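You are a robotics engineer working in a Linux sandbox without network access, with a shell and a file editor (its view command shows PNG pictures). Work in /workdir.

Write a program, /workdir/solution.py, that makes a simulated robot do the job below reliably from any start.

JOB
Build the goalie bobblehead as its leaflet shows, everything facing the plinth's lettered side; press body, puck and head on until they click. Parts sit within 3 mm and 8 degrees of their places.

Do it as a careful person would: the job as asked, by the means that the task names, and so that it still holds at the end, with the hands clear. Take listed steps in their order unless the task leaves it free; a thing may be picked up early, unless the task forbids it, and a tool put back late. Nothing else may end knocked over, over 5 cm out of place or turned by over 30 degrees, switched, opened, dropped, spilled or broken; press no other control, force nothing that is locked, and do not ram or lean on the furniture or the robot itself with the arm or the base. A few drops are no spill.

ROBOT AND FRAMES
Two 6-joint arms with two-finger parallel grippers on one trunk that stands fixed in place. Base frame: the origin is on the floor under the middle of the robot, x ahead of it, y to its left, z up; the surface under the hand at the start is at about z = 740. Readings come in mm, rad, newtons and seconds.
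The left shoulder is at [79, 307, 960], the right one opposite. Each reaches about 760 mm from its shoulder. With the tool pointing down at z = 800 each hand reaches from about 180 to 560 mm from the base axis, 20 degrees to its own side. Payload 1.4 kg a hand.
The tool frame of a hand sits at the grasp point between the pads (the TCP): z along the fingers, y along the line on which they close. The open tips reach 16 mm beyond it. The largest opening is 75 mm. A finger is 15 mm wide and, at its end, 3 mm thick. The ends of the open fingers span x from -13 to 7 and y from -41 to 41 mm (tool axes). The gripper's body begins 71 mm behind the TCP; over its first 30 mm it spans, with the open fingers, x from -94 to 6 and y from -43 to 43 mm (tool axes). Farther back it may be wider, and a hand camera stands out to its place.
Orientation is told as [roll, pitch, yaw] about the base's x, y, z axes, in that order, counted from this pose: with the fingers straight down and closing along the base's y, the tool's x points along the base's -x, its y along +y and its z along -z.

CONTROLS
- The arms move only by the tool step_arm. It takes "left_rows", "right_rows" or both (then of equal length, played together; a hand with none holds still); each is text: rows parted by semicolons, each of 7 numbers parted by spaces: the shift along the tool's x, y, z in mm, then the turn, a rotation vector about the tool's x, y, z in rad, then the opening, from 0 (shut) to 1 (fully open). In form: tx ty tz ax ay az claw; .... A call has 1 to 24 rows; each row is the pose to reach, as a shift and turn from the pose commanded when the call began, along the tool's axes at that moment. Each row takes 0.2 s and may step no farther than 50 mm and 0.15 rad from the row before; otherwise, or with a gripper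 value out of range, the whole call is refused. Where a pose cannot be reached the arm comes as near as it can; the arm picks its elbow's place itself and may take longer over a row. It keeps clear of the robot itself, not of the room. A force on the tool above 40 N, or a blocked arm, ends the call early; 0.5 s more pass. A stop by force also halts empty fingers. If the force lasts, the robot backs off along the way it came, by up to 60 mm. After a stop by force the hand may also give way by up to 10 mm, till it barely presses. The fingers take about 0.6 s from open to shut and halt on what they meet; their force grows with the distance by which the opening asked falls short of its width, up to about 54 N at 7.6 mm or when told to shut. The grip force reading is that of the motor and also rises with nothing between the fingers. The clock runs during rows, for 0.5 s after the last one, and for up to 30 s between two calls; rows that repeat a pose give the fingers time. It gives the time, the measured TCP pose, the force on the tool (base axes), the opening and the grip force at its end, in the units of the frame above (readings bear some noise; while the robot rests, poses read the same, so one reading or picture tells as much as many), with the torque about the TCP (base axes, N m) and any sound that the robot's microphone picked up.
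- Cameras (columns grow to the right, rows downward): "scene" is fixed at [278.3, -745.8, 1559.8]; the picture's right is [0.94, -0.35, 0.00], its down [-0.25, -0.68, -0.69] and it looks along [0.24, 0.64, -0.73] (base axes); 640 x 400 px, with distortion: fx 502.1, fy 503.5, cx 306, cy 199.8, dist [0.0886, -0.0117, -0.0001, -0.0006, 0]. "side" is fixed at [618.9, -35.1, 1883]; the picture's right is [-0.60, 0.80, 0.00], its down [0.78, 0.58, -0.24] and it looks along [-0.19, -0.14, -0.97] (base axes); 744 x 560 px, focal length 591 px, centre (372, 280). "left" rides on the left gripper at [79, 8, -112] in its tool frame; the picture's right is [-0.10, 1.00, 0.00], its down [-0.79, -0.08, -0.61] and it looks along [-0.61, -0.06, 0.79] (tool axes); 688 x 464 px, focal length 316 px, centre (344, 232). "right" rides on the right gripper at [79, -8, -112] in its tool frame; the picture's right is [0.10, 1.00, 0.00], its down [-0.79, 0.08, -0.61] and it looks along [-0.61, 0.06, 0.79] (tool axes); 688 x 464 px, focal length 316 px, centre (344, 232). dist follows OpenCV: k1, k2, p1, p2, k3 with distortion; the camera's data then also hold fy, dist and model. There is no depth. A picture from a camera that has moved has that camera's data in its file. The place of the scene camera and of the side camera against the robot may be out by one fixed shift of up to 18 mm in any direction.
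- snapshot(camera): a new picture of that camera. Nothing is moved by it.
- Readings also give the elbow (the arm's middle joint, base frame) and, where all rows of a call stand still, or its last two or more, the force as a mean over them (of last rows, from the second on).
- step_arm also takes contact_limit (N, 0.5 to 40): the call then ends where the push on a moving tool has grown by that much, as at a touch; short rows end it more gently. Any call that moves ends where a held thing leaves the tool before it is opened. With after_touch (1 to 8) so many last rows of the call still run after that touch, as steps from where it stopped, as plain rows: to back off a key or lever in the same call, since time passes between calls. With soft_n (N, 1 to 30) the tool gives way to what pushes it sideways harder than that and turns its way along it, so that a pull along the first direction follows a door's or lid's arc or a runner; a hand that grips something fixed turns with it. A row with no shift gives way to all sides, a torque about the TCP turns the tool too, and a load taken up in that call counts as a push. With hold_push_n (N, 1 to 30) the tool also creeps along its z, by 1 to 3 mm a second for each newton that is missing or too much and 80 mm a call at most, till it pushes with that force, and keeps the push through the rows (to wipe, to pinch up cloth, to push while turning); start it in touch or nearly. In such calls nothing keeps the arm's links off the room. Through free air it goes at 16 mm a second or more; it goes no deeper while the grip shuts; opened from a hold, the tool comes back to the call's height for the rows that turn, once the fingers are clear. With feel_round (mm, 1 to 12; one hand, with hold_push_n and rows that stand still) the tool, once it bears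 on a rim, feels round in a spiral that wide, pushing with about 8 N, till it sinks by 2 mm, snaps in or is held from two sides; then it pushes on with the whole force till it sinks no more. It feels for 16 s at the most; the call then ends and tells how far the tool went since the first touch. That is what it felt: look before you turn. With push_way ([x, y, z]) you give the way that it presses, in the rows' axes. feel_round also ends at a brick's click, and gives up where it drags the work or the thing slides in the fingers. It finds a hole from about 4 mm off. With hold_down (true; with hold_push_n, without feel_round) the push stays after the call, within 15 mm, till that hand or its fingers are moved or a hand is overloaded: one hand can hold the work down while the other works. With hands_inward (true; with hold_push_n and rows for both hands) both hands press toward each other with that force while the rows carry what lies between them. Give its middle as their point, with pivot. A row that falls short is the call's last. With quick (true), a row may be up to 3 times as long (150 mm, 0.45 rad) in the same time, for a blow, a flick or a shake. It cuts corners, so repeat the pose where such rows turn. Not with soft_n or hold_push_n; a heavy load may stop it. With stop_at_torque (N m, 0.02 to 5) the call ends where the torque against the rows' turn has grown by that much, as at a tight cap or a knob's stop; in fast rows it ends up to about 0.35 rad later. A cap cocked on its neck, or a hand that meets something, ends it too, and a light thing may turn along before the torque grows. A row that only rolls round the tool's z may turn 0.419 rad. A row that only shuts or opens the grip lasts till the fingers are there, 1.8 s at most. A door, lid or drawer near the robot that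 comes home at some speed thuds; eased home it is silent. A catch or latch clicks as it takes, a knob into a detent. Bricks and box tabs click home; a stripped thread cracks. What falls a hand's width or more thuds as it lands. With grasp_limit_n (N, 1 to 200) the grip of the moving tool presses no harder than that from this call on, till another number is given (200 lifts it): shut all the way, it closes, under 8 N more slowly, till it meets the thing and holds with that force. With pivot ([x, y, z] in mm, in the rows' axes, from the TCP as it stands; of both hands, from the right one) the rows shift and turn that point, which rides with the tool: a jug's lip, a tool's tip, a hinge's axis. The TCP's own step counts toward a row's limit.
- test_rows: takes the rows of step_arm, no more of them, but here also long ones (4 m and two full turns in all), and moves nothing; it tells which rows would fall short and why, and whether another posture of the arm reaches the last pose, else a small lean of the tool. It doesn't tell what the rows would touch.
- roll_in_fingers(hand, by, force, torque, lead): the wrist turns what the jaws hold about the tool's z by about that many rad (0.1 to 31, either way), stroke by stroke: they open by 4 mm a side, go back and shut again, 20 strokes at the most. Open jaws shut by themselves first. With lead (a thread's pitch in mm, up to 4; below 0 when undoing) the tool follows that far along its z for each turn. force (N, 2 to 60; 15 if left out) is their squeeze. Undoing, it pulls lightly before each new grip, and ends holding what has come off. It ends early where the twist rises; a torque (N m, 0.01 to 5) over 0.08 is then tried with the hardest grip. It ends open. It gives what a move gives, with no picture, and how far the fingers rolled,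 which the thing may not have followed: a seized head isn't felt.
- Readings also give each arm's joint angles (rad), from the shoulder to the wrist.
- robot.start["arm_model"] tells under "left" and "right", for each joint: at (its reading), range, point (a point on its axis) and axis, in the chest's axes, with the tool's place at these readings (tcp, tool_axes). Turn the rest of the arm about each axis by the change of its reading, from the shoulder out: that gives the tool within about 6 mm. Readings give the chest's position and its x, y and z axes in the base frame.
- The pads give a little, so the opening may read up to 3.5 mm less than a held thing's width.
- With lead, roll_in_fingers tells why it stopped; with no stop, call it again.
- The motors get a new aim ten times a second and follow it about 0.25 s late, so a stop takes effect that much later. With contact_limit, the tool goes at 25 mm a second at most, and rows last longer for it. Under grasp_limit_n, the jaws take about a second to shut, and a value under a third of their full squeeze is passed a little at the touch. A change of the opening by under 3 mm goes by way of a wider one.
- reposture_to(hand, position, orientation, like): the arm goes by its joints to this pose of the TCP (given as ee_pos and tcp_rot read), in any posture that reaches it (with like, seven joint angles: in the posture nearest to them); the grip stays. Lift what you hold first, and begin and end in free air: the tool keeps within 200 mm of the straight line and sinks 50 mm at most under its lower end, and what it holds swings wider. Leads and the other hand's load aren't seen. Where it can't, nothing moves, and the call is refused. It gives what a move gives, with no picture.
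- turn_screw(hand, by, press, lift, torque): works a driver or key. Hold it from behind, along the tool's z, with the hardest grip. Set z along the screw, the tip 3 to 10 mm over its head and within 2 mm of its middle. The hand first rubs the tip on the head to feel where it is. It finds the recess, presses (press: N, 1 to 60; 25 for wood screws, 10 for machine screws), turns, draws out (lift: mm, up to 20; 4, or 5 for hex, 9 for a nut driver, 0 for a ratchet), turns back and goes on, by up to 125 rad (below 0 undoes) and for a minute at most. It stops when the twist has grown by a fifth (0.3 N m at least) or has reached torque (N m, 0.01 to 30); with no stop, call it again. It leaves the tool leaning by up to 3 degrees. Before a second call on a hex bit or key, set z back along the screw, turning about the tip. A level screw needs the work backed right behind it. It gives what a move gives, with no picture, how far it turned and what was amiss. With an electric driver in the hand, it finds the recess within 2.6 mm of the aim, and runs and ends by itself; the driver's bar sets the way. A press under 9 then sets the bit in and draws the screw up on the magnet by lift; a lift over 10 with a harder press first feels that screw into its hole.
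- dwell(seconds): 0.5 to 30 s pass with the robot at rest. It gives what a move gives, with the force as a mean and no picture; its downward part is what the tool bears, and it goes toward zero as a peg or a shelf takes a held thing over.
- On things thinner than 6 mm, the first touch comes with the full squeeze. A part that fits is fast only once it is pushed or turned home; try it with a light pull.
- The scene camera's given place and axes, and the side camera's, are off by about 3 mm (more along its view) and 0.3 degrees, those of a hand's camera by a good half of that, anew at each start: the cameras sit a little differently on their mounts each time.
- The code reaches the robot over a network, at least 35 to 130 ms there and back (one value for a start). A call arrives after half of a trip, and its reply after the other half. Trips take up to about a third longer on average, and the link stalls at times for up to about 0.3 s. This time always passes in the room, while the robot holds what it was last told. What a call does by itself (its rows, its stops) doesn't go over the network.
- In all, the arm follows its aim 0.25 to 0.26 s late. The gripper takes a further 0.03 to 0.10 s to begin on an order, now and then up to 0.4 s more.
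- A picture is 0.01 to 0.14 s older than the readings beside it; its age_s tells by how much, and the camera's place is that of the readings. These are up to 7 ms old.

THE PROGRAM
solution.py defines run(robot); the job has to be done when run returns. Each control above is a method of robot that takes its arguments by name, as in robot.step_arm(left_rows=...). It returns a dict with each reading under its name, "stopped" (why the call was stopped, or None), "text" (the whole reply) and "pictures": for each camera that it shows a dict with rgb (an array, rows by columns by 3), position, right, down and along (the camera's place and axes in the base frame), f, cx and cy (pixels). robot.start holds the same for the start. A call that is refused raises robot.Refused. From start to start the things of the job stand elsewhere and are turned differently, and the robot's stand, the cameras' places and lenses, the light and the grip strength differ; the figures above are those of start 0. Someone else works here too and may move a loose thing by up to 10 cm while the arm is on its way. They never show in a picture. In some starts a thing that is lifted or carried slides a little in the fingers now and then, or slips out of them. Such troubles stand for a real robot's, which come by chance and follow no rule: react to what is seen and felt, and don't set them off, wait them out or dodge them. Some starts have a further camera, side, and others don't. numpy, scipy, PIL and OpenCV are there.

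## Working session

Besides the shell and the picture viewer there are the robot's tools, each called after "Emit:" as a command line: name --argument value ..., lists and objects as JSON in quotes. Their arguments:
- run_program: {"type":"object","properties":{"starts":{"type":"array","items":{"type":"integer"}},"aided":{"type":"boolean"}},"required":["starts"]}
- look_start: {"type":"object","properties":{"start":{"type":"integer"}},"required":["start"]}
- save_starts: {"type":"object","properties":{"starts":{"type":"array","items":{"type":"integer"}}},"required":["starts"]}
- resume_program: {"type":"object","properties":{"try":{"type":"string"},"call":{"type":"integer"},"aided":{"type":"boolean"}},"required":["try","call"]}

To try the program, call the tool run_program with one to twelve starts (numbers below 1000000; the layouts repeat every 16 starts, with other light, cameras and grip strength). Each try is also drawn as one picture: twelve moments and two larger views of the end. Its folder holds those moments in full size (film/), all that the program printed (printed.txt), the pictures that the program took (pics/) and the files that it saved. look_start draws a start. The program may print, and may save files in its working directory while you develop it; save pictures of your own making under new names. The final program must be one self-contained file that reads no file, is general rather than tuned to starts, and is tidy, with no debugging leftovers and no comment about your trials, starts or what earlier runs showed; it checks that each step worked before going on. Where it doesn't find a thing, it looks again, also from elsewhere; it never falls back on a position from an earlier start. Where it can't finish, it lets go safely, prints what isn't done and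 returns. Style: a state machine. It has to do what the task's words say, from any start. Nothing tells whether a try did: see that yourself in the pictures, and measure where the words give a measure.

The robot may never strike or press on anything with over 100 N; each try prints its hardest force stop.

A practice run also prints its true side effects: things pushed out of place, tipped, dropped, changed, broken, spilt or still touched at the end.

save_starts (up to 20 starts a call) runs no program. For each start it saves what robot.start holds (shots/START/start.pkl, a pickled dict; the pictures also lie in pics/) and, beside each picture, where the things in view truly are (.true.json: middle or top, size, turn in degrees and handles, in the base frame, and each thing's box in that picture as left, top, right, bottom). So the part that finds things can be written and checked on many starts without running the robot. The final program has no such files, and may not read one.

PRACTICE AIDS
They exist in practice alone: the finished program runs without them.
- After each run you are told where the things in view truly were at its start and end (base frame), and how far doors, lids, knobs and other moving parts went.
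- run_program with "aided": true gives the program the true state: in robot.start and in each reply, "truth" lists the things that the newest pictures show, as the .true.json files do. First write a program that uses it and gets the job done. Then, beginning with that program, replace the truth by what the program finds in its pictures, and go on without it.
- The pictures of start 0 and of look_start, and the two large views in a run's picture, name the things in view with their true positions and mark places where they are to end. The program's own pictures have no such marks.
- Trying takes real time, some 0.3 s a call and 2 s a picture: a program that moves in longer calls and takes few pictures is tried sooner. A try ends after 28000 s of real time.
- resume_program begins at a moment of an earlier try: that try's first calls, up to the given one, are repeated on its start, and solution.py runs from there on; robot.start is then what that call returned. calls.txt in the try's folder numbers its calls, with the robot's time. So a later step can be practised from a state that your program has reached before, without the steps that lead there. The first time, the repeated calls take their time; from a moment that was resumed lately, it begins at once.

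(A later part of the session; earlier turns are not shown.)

View /tmp/sc0.png

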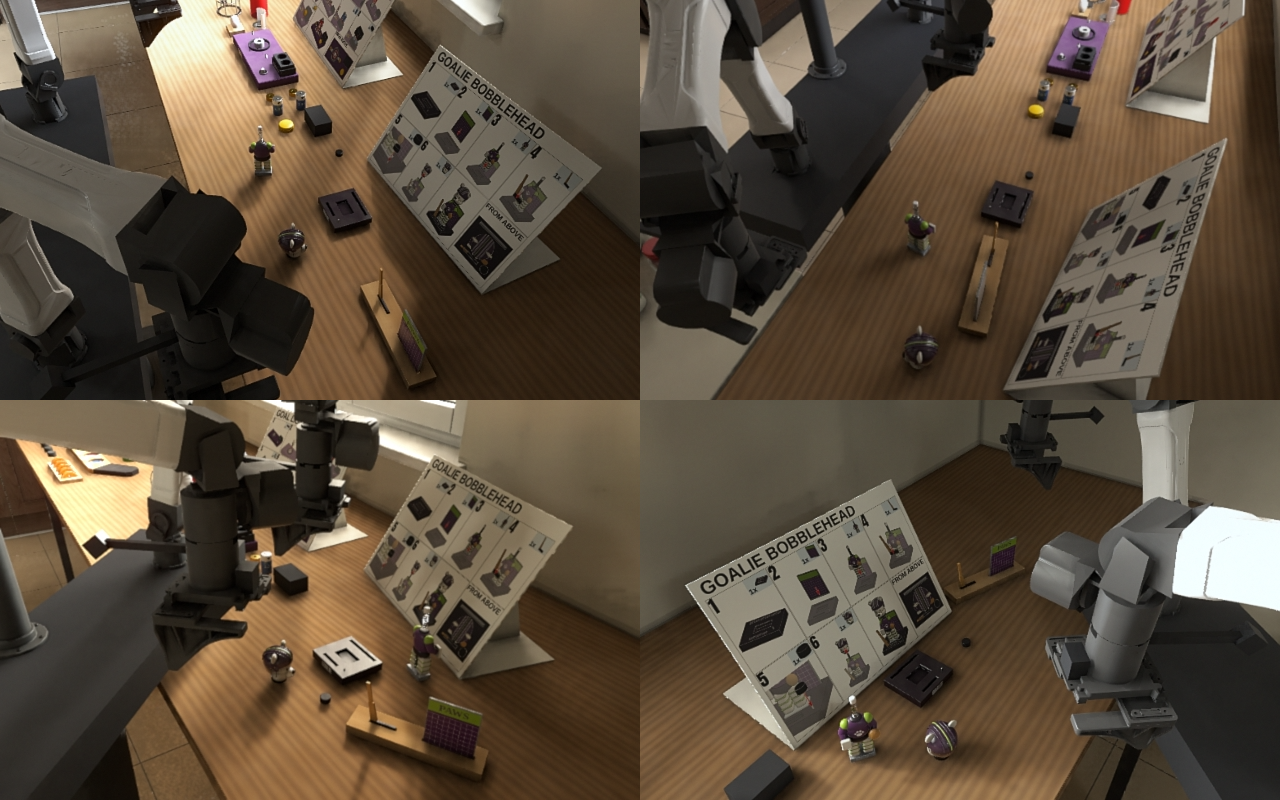

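View /tmp/sc1.png

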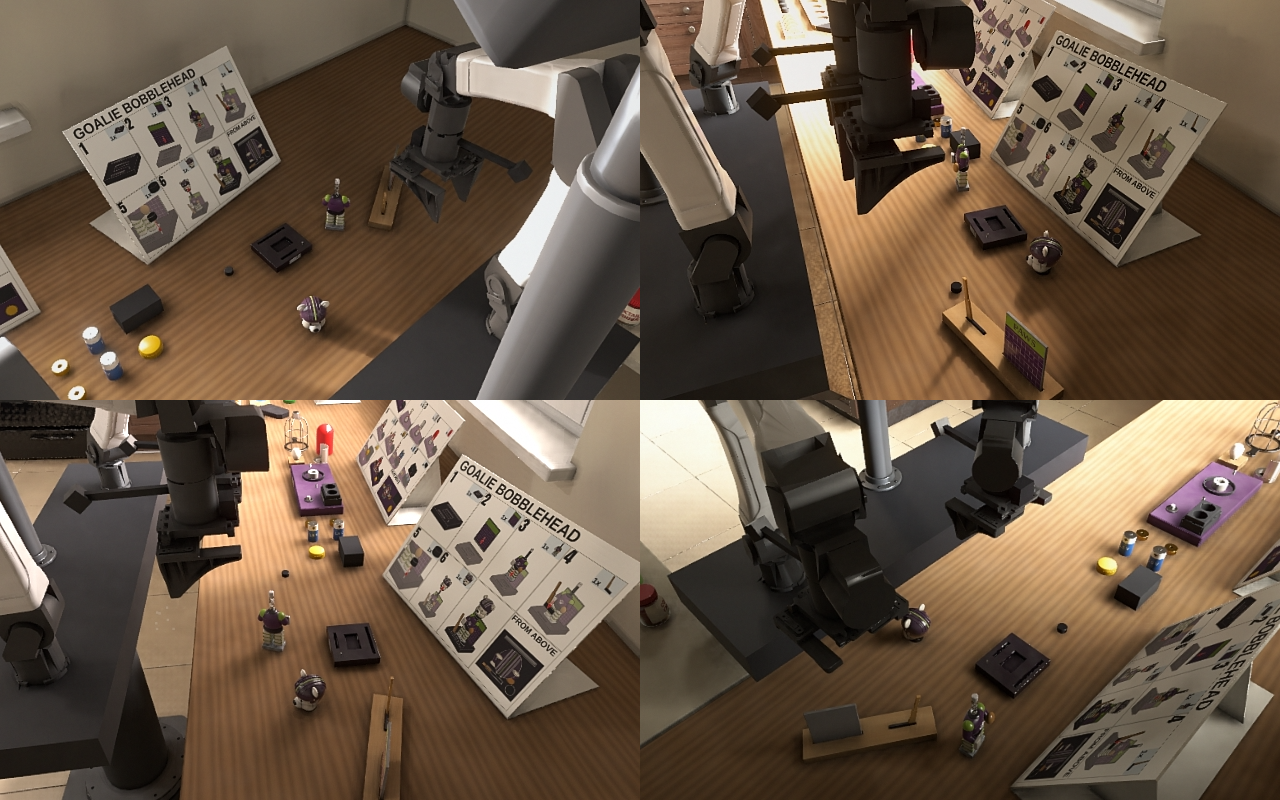

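View /tmp/sc2.png

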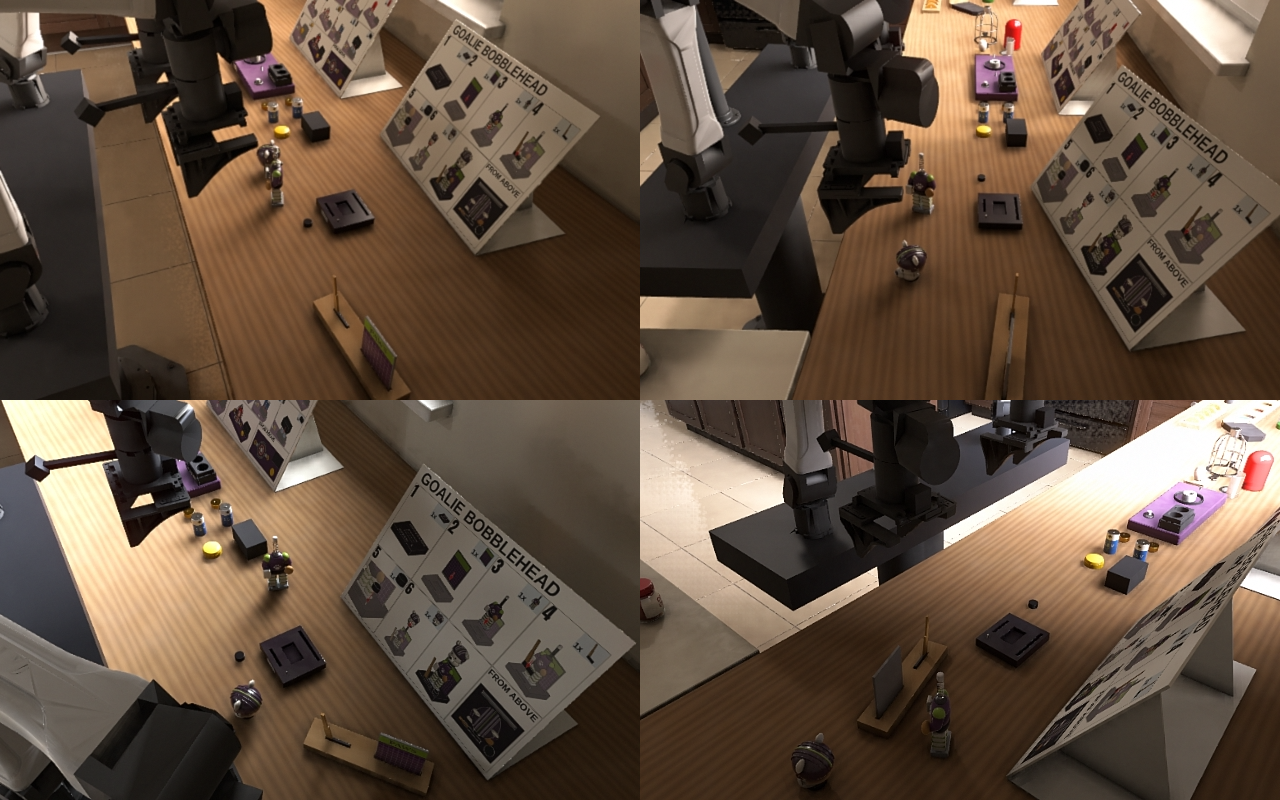

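View /tmp/sc3.png

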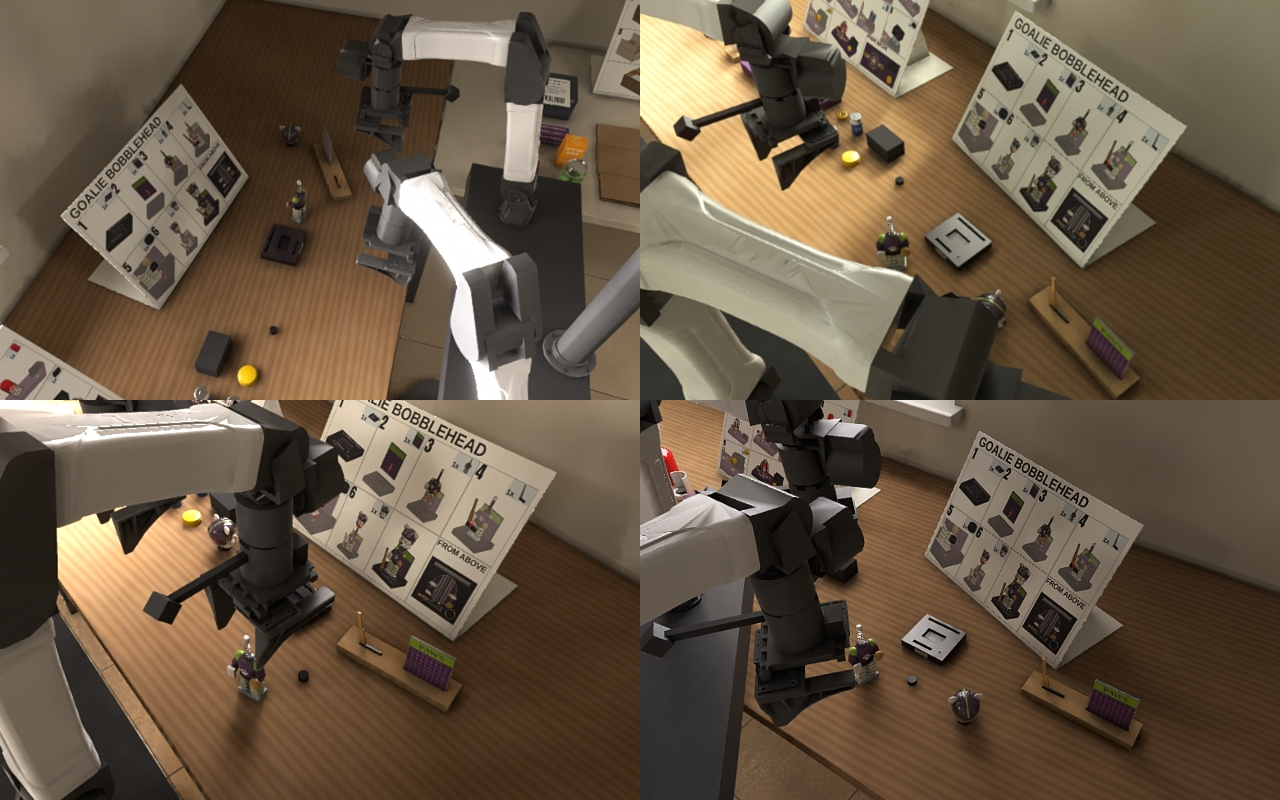

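```bash
cd /workdir; python3 -c "
from PIL import Image
im=Image.open('shots/3/pics/000_scene.png').crop((30,60,400,380)).resize((1480,1280),Image.LANCZOS); im.save('/tmp/a.png')
im=Image.open('shots/10/pics/000_scene.png').crop((200,50,640,400)).resize((1540,1225),Image.LANCZOS); im.save('/tmp/b.png')
"
```

```text
(no output)
```

View /tmp/a.png

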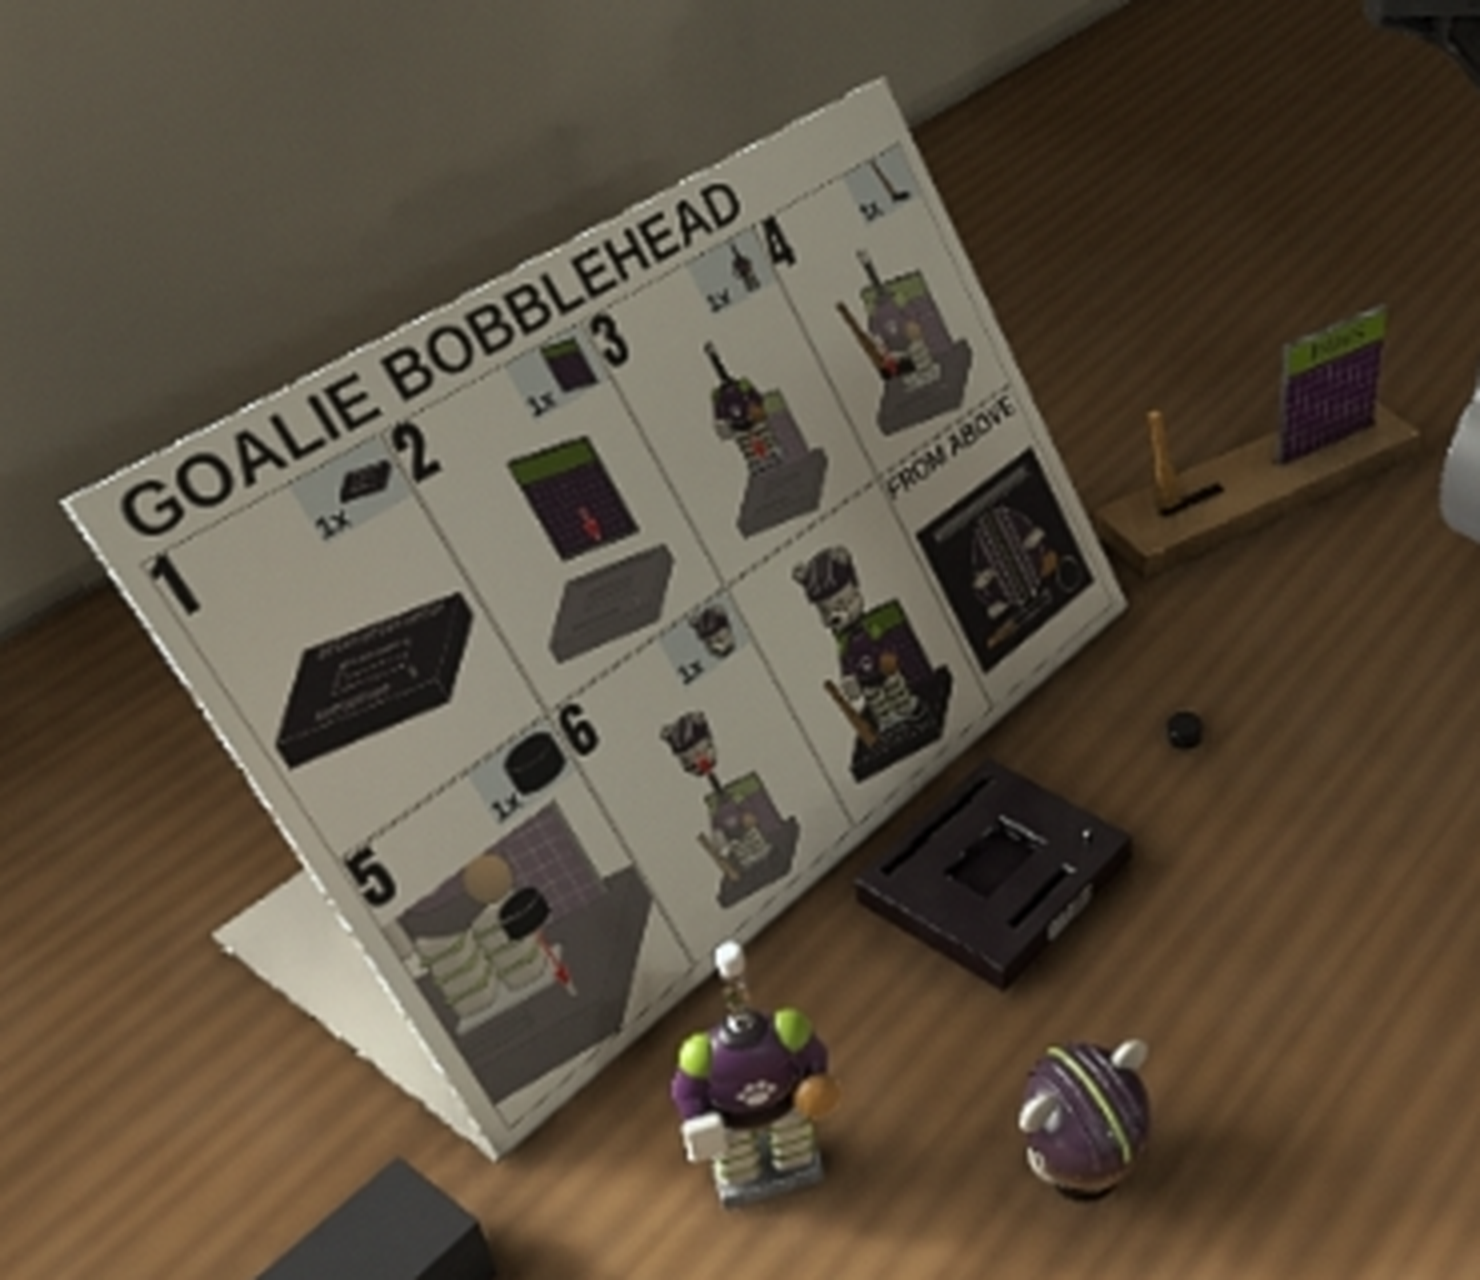

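Emit:
look_start --start 7

```text
time: 0.0
left_ee_pos: [267.8, -54.1, 961.6]
left_tcp_rot: [-0.012, -0.012, -0.019]
left_contact_force: [-0.2, 0.3, 0.5]
left_moment: [-0.01, -0.02, 0.01]
left_width: 75.2
left_grip_force: 0.2
left_joint angles: [0.955, 0.654, 0.0, 1.025, 1.445, 1.574, 0.935]
left_elbow: [164.3, 151.7, 1169.9]
right_ee_pos: [278.6, -355.4, 957.1]
right_tcp_rot: [-0.014, 0.002, 0.019]
right_contact_force: [0.2, 0.6, -0.3]
right_moment: [0.0, 0.0, 0.01]
right_width: 75.0
right_grip_force: 0.1
right_joint angles: [-0.195, -0.01, 0.0, 1.929, 1.223, 1.585, -0.215]
right_elbow: [76.2, -302.0, 1222.8]
chest position: [-0.2, -0.0, 960.0]
chest axes: [[1.0, 0.0, 0.0], [0.0, 1.0, 0.0], [0.0, 0.0, 1.0]]
pictures: runs/002_start7/pics/000_scene.png, runs/002_start7/pics/000_right.png, runs/002_start7/pics/000_left.png, runs/002_start7/pics/000_side.png
```

View /workdir/runs/002_start7/pics/000_side.png

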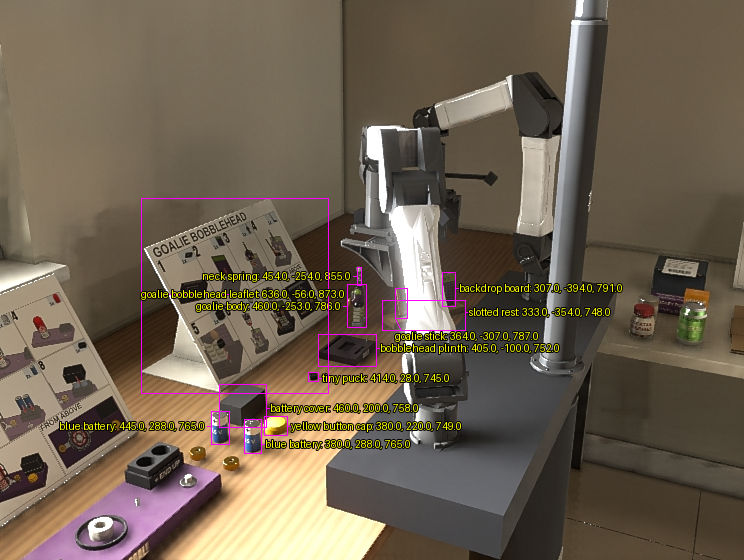

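View /workdir/runs/002_start7/pics/000_scene.png

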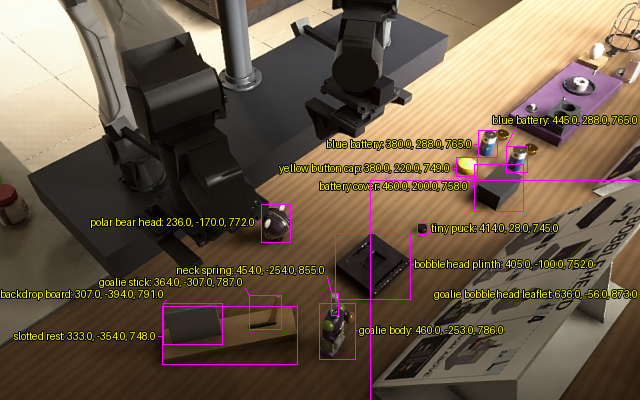

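```bash
mkdir -p /workdir/dev && cd /workdir && cat > dev/base.py <<'EOF'
import numpy as np, time, pickle, json
from scipy.spatial.transform import Rotation as Rot
R0=np.diag([-1.,1,-1])
def rpy(r,p,y): return Rot.from_euler('xyz',[r,p,y]).as_matrix()@R0
def to_rpy(R): return Rot.from_matrix(R@R0).as_euler('xyz')
class Arm:
    def __init__(s,robot,side):
        s.r=robot; s.side=side; s.last=robot.start
        s.p=np.array(robot.start[side+'_ee_pos'],float); s.R=rpy(*robot.start[side+'_tcp_rot']); s.g=1.0
    def meas(s): return np.array(s.last[s.side+'_ee_pos'],float), rpy(*s.last[s.side+'_tcp_rot'])
    def go(s,p,R=None,g=None,step=40,hold=0,**kw):
        p=np.array(p,float); R=s.R if R is None else R; g=s.g if g is None else g
        while True:
            d=s.R.T@(p-s.p); w=Rot.from_matrix(s.R.T@R).as_rotvec()
            n=max(1,int(np.ceil(max(np.linalg.norm(d)/step,np.linalg.norm(w)/0.14))))
            m=min(n,24-hold)
            fr=[(i+1)/n for i in range(m)]+[m/n]*hold
            rows=';'.join(' '.join('%.4f'%v for v in [*(d*f),*(w*f),g]) for f in fr)
            t=time.time()
            s.last=s.r.step_arm(**{s.side+'_rows':rows},**kw)
            s.p=s.p+s.R@d*fr[-1]; s.R=s.R@Rot.from_rotvec(w*fr[-1]).as_matrix(); s.g=g
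            pm,Rm=s.meas()
            print('t',s.last['time'],'cmd',s.p.round(1),to_rpy(s.R).round(3),'err',(pm-s.p).round(1),np.degrees(Rot.from_matrix(Rm@s.R.T).as_rotvec()).round(1),'F',s.last[s.side+'_contact_force'],'w',s.last[s.side+'_width'],s.last['stopped'],list(s.last.get('pictures',{})))
            if m==n or s.last['stopped']: return s.last
EOF
cat dev/base.py > solution.py; cat >> solution.py <<'EOF'
def run(robot):
    print([k for k in robot.start], [a for a in dir(robot) if not a.startswith('_')])
    print(json.dumps(robot.start['truth'])[:6000])
    A=Arm(robot,'right'); L=Arm(robot,'left')
    log=[]
    def snap(tag):
        r=robot.snapshot(camera='right'); log.append((tag,r))
        return r
    r=L.go([300,300,980]); print(r['text'])
    A.go([400,-100,950]); r=snap('plinth950'); print(r['text']); print(r.keys())
    A.go([400,-100,880]); snap('plinth880')
    A.go([400,-100,830]); snap('plinth830')
    A.go([400,-100,800]); snap('plinth800')
    A.go([360,-100,790]); snap('plinth790')
    A.go([360,-100,900])
    A.go([480,-60,920],rpy(0,-0.5,0)); snap('leaf')
    A.go([500,-160,920],rpy(0,-0.5,0)); snap('leaf')
    A.go([500,40,920],rpy(0,-0.5,0)); snap('leaf')
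    pickle.dump(log,open('log.pkl','wb'))
EOF
```

```text
(no output)
```

Emit:
run_program --starts '[7]' --aided true

```text
start 7: the program ran to its end; ended at 14 s after 18 calls; force stops 0; side effects: none; picture: runs/003_start7/film.png
truly, at the start (base frame, mm): backdrop board middle [307.0, -394.0, 791.0], turned -123.0 degrees; goalie stick middle [364.0, -307.0, 787.0], turned -123.0 degrees; goalie body middle [460.0, -253.0, 786.0], turned 105.0 degrees; tiny puck middle [414.0, 28.0, 745.0], turned -165.0 degrees; polar bear head middle [236.0, -170.0, 772.0], turned 12.0 degrees; slotted rest middle [333.0, -354.0, 748.0], turned -123.0 degrees; neck spring middle [454.0, -254.0, 855.0], turned to -0.0 degrees (shut 0.0, open 10.0); bobblehead plinth middle [405.0, -100.0, 752.0], turned -90.0 degrees; yellow button cap middle [380.0, 220.0, 749.0], turned -90.0 degrees; battery cover middle [460.0, 200.0, 758.0], turned -90.0 degrees; goalie bobblehead leaflet middle [636.0, -56.0, 873.0], turned -90.0 degrees; blue battery middle [380.0, 288.0, 765.0], turned -90.0 degrees; blue battery middle [445.0, 288.0, 765.0], turned -90.0 degrees
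truly, at the end (base frame, mm): backdrop board middle [307.0, -394.0, 791.0], turned -123.0 degrees; goalie stick middle [364.0, -307.0, 787.0], turned -123.0 degrees; goalie body middle [460.0, -253.0, 786.0], turned 105.0 degrees; tiny puck middle [414.0, 28.0, 745.0], turned -165.0 degrees; polar bear head middle [236.0, -170.0, 772.0], turned 12.0 degrees; goalie bobblehead leaflet middle [636.0, -56.0, 873.0], turned -90.0 degrees; battery cover middle [460.0, 200.0, 758.0], turned -90.0 degrees; blue battery middle [380.0, 288.0, 765.0], turned -90.0 degrees; bobblehead plinth middle [405.0, -100.0, 752.0], turned -90.0 degrees; thumb nut middle [380.0, 350.0, 747.0], turned -90.0 degrees; yellow button cap middle [380.0, 220.0, 749.0], turned -90.0 degrees; blue battery middle [445.0, 288.0, 765.0], turned -90.0 degrees; thumb nut middle [445.0, 350.0, 747.0], turned -90.0 degrees; neck spring middle [454.0, -254.0, 855.0], turned to -0.0 degrees (shut 0.0, open 10.0); goal light base middle [420.0, 537.0, 769.0], turned -90.0 degrees
truly, parts that move: neck spring turns from 0 (shut) to 10 (open) degrees: -0 at the start, -0 to -0 on the way, -0 at the end
[740.0, 777.0]}, {"name": "goalie bobblehead leaflet", "centre": [636.0, -56.0, 873.0], "size": [420.0, 193.0, 265.0], "yaw": -90.0, "tilt": 0, "foot_top_z": [740.0, 1005.0]}, {"name": "blue battery", "centre": [380.0, 288.0, 765.0], "size": [26.0, 26.0, 50.0], "yaw": -90.0, "tilt": 0, "foot_top_z": [740.0, 790.0]}, {"name": "blue battery", "centre": [445.0, 288.0, 765.0], "size": [26.0, 26.0, 50.0], "yaw": -90.0, "tilt": 0, "foot_top_z": [740.0, 790.0]}]
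t 2.4 cmd [300. 300. 980.] [-0.012 -0.012 -0.019] err [ 2.9  0.2 -3. ] [0.9 0.3 2.4] F [2.8, -0.8, 1.0] w 75.2 None []
time: 2.4
left_ee_pos: [302.9, 300.2, 977.0]
left_tcp_rot: [0.003, -0.007, 0.023]
left_contact_force: [2.8, -0.8, 1.0]
left_moment: [-0.02, -0.04, 0.06]
left_width: 75.2
left_grip_force: 0.1
left_joint angles: [-0.002, 0.049, 0.0, 1.785, 1.3, 1.574, 0.021]
left_elbow: [93.3, 300.5, 1223.4]
right_ee_pos: [278.7, -355.3, 957.1]
right_tcp_rot: [-0.014, 0.002, 0.019]
right_contact_force: [0.2, -1.0, -0.2]
right_moment: [0.01, -0.01, 0.03]
right_width: 75.0
right_grip_force: 0.1
right_joint angles: [-0.195, -0.01, 0.0, 1.929, 1.223, 1.585, -0.216]
right_elbow: [76.2, -302.0, 1222.8]
left joints allow a turn about the tool's z of: [2.094, -2.094]
chest position: [-0.2, -0.0, 960.0]
chest axes: [[1.0, 0.0, 0.0], [0.0, 1.0, 0.0], [0.0, 0.0, 1.0]]
t 4.5 cmd [ 400. -100.  950.] [-0.014  0.002  0.019] err [3.7 0.7 2.1] [ 1.1 -1.8  1.3] F [-4.2, -2.8, -3.0] w 75.0 None []
taken
dict_keys(['stopped', 'text', 'taken', 'truth', 'pictures'])
t 5.5 cmd [ 400. -100.  880.] [-0.014  0.002  0.019] err [-4.2 -2.2 12.2] [0.1 0.5 0.7] F [-0.3, -0.1, 1.2] w 75.0 None []
t 6.5 cmd [ 400. -100.  830.] [-0.014  0.002  0.019] err [-2.2 -0.5  9.7] [0.2 0.2 0.7] F [0.7, -0.3, 1.6] w 75.0 None []
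t 7.4 cmd [ 400. -100.  800.] [-0.014  0.002  0.019] err [ 0.2  0.6 10.7] [ 0.3 -0.1  0.7] F [0.3, 0.7, -0.3] w 75.0 None []
t 8.4 cmd [ 360. -100.  790.] [-0.014  0.002  0.019] err [-6.8 -5.4 -8. ] [-1.3  2.8  0.8] F [4.6, 2.6, -1.2] w 75.0 None []
t 9.7 cmd [ 360. -100.  900.] [-0.014  0.002  0.019] err [  5.3   1.6 -10.6] [ 0.5 -0.4  0.4] F [0.5, -1.2, -2.0] w 75.0 None []
t 11.2 cmd [480. -60. 920.] [ 0.  -0.5  0. ] err [-7.3 -4.2  3.2] [ 0.3  1.4 -0.2] F [-5.6, -3.5, -0.9] w 75.0 None []
t 12.4 cmd [ 500. -160.  920.] [-0.  -0.5 -0. ] err [-0.9 -2.8 -8.4] [-1.1  1.4 -1.9] F [4.2, 1.4, 0.9] w 75.0 None []
t 14.2 cmd [500.  40. 920.] [-0.  -0.5 -0. ] err [ 8.7 11.2 14.7] [ 3.2 -3.   1.8] F [-4.3, -2.5, -0.9] w 75.0 None []
```

```bash
cd /workdir; ls -R runs/003_start7; head -c 1500 runs/003_start7/printed.txt; cat runs/003_start7/calls.txt | cut -c1-200; cat runs/003_start7/pics/*right.json | head -c 1000
```

```text
runs/003_start7:
calls.txt
film
film.png
log.pkl
pics
printed.txt
solution.py

runs/003_start7/film:
00_0s.png
01_0s.png
02_6s.png
03_6s.png
04_6s.png
05_6s.png
06_11s.png
07_11s.png
08_11s.png
09_11s.png
10_14s.png
11_14s.png

runs/003_start7/pics:
000_left.json
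000_left.png
000_right.json
000_right.png
000_scene.json
000_scene.png
000_side.json
000_side.png
003_right.json
003_right.png
006_right.json
006_right.png
008_right.json
008_right.png
010_right.json
010_right.png
012_right.json
012_right.png
016_right.json
016_right.png
018_right.json
018_right.png
020_right.json
020_right.png
['stopped', 'text', 'time', 'left_ee_pos', 'left_tcp_rot', 'left_contact_force', 'left_moment', 'left_width', 'left_grip_force', 'left_joint angles', 'left_elbow', 'right_ee_pos', 'right_tcp_rot', 'right_contact_force', 'right_moment', 'right_width', 'right_grip_force', 'right_joint angles', 'right_elbow', 'chest position', 'chest axes', 'truth', 'pictures', 'arm_model'] ['Refused', 'start']
[{"name": "backdrop board", "centre": [307.0, -394.0, 791.0], "size": [72.0, 4.0, 90.0], "yaw": -123.0, "tilt": 0, "foot_top_z": [746.0, 836.0]}, {"name": "goalie stick", "centre": [364.0, -307.0, 787.0], "size": [51.0, 4.0, 80.0], "yaw": -123.0, "tilt": 0, "foot_top_z": [747.0, 827.0]}, {"name": "goalie body", "centre": [460.0, -253.0, 786.0], "size": [64.0, 35.0, 93.0], "yaw": 105.0, "tilt": 0, "foot_top_z": [740.0, 833.0]}, {"name": "tiny puck", "centre": [414.0, 28.0, 745.0], "size": [18.0, 18.0, 10.0], "yaw": -165.0, "tilt": 0, "foot_top_z": [740.0, 750.0]}, {"name": "polar bear head", "centre": [236.0, -170.0, 772.0], "size": [53.0, 56.0, 64.0], "yaw": 12.0, "tilt": 0, "foot_top_z": [740.0, 804.0]}, {"name": "slotted rest", "centre": [333.0, -354.0, 748.0], "size": [200.0, 50.0, 16.0], "yaw": -123.0, "tilt": 0, "foot_top_z": [740.0, 756.0]}, {"name": "neck spring", "centre": [454.0, -254.0, 855.0], "moves": "turns", "axis": [-0.26, 0.97, 0.0], "pivot": [454.0, -254.0, 876.0], "now": -0.0, "shut_open": [0.0, 10.0]}, {"name": "bobblehead plinth", "centre":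 [405.0, -100.0, 752.0], "siz1 2.4 s step_arm
2 4.5 s step_arm
3 4.6 s snapshot
4 5.5 s step_arm
5 5.6 s snapshot
6 6.5 s step_arm
7 6.6 s snapshot
8 7.4 s step_arm
9 7.4 s snapshot
10 8.4 s step_arm
11 8.4 s snapshot
12 9.7 s step_arm
13 11.2 s step_arm
14 11.2 s snapshot
15 12.4 s step_arm
16 12.4 s snapshot
17 14.2 s step_arm
18 14.3 s snapshot
{"position": [199.1, -362.5, 1069.7], "right": [-0.115, 0.9933, -0.014], "down": [0.787, 0.0997, 0.6088], "along": [0.6061, 0.0589, -0.7932], "f": 316.1, "cx": 344.0, "cy": 232.0, "age_s": 0.035}{"position": [320.3, -110.0, 1062.4], "right": [-0.1355, 0.9907, 0.0011], "down": [0.7681, 0.1044, 0.6317], "along": [0.6258, 0.0865, -0.7752], "f": 316.1, "cx": 344.0, "cy": 232.0, "age_s": 0.04}{"position": [317.9, -110.0, 1004.4], "right": [-0.1268, 0.9919, -0.0101], "down": [0.7867, 0.1068, 0.6081], "along": [0.6042, 0.0692, -0.7939], "f": 316.1, "cx": 344.0, "cy": 232.0, "age_s": 0.051}{"position": [319.6, -108.9, 952.2], "right": [-0.1268, 0.9919, -0.0091], "down": [0.7854, 0.106, 0.6098], "along": [0.6058, 0.0701, -0.7925], "f": 316.1, "cx": 344.0, "cy": 232.0, "age_s": 0.028}{"position": [320.2, -108.0, 922.0], "right": [-0.1268, 0.9919, -0.0089], "down": [0.7848, 0.1058, 0.6107], "along": [0.6066, 0.0704, -0.7918], "f": 316.1, "cx": 344.0, "cy": 232.0, "age_s": 0.035}{"position": [279.
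```

View /workdir/runs/003_start7/film.png

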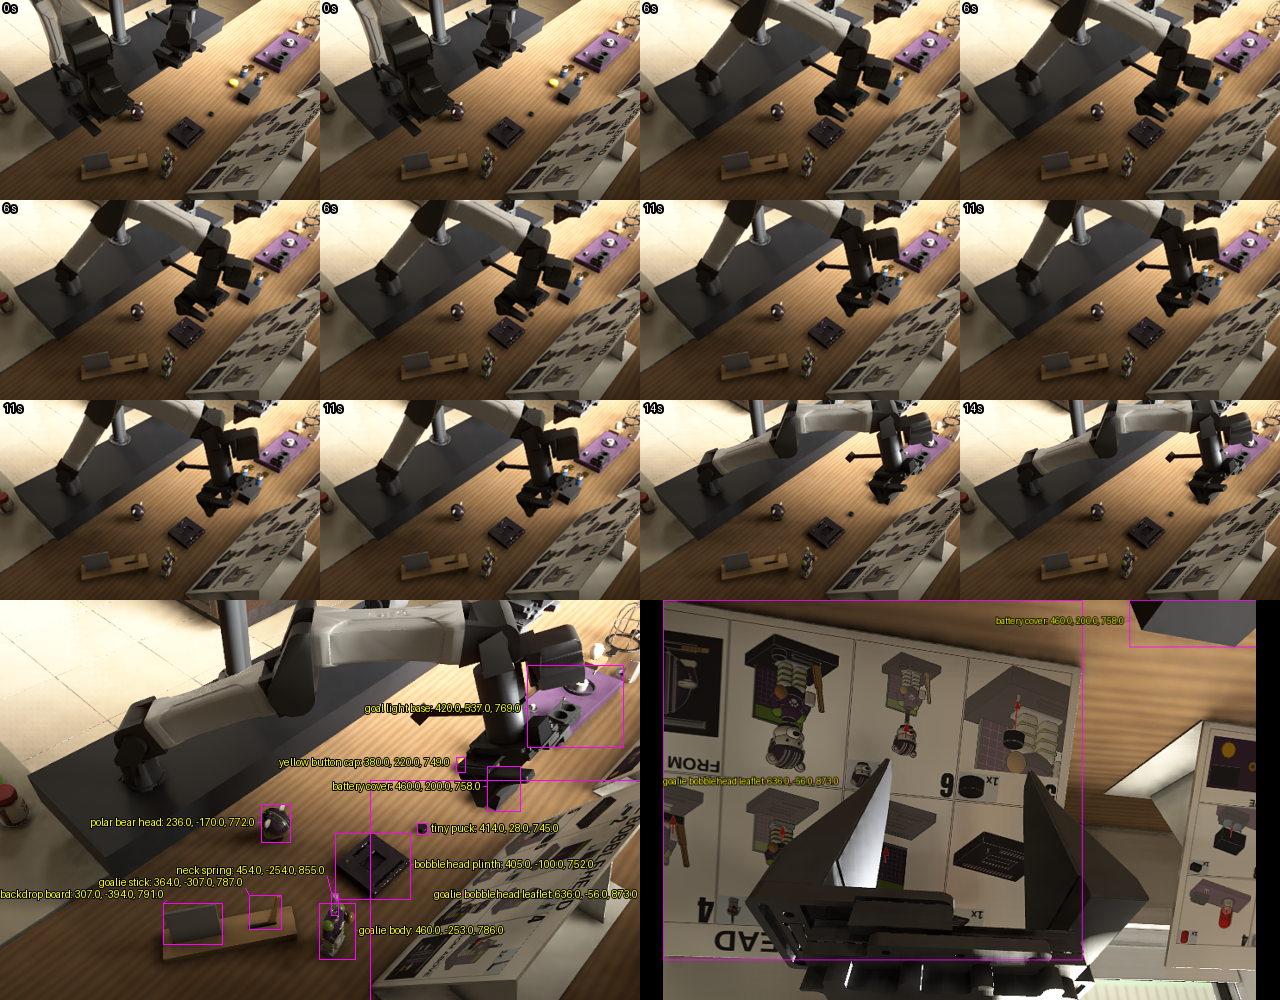

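```bash
cd /workdir; cat > dev/mont.py <<'EOF'
import sys
from PIL import Image, ImageDraw
def mont(files,out,cols=2,scale=1.0,rot=True,crop=None):
    ims=[]
    for f in files:
        im=Image.open(f).convert('RGB') if isinstance(f,str) else Image.fromarray(f)
        if crop: im=im.crop(crop)
        if rot: im=im.rotate(180)
        im=im.resize((int(im.width*scale),int(im.height*scale)),Image.LANCZOS)
        if isinstance(f,str): ImageDraw.Draw(im).text((3,3),f[-28:],fill=(0,255,255))
        ims.append(im)
    w=max(i.width for i in ims);h=max(i.height for i in ims)
    W=Image.new('RGB',(w*cols,h*((len(ims)+cols-1)//cols)))
    for j,i in enumerate(ims): W.paste(i,((j%cols)*w,(j//cols)*h))
    W.save(out)
if __name__=='__main__':
    mont(sys.argv[4:],sys.argv[1],int(sys.argv[2]),float(sys.argv[3]))
EOF
python3 dev/mont.py /tmp/a.png 2 1.2 runs/003_start7/pics/0{03,08,10,12}_right.png;  python3 dev/mont.py /tmp/b.png 1 2 runs/003_start7/pics/0{16,18}_right.png
```

```text
(no output)
```

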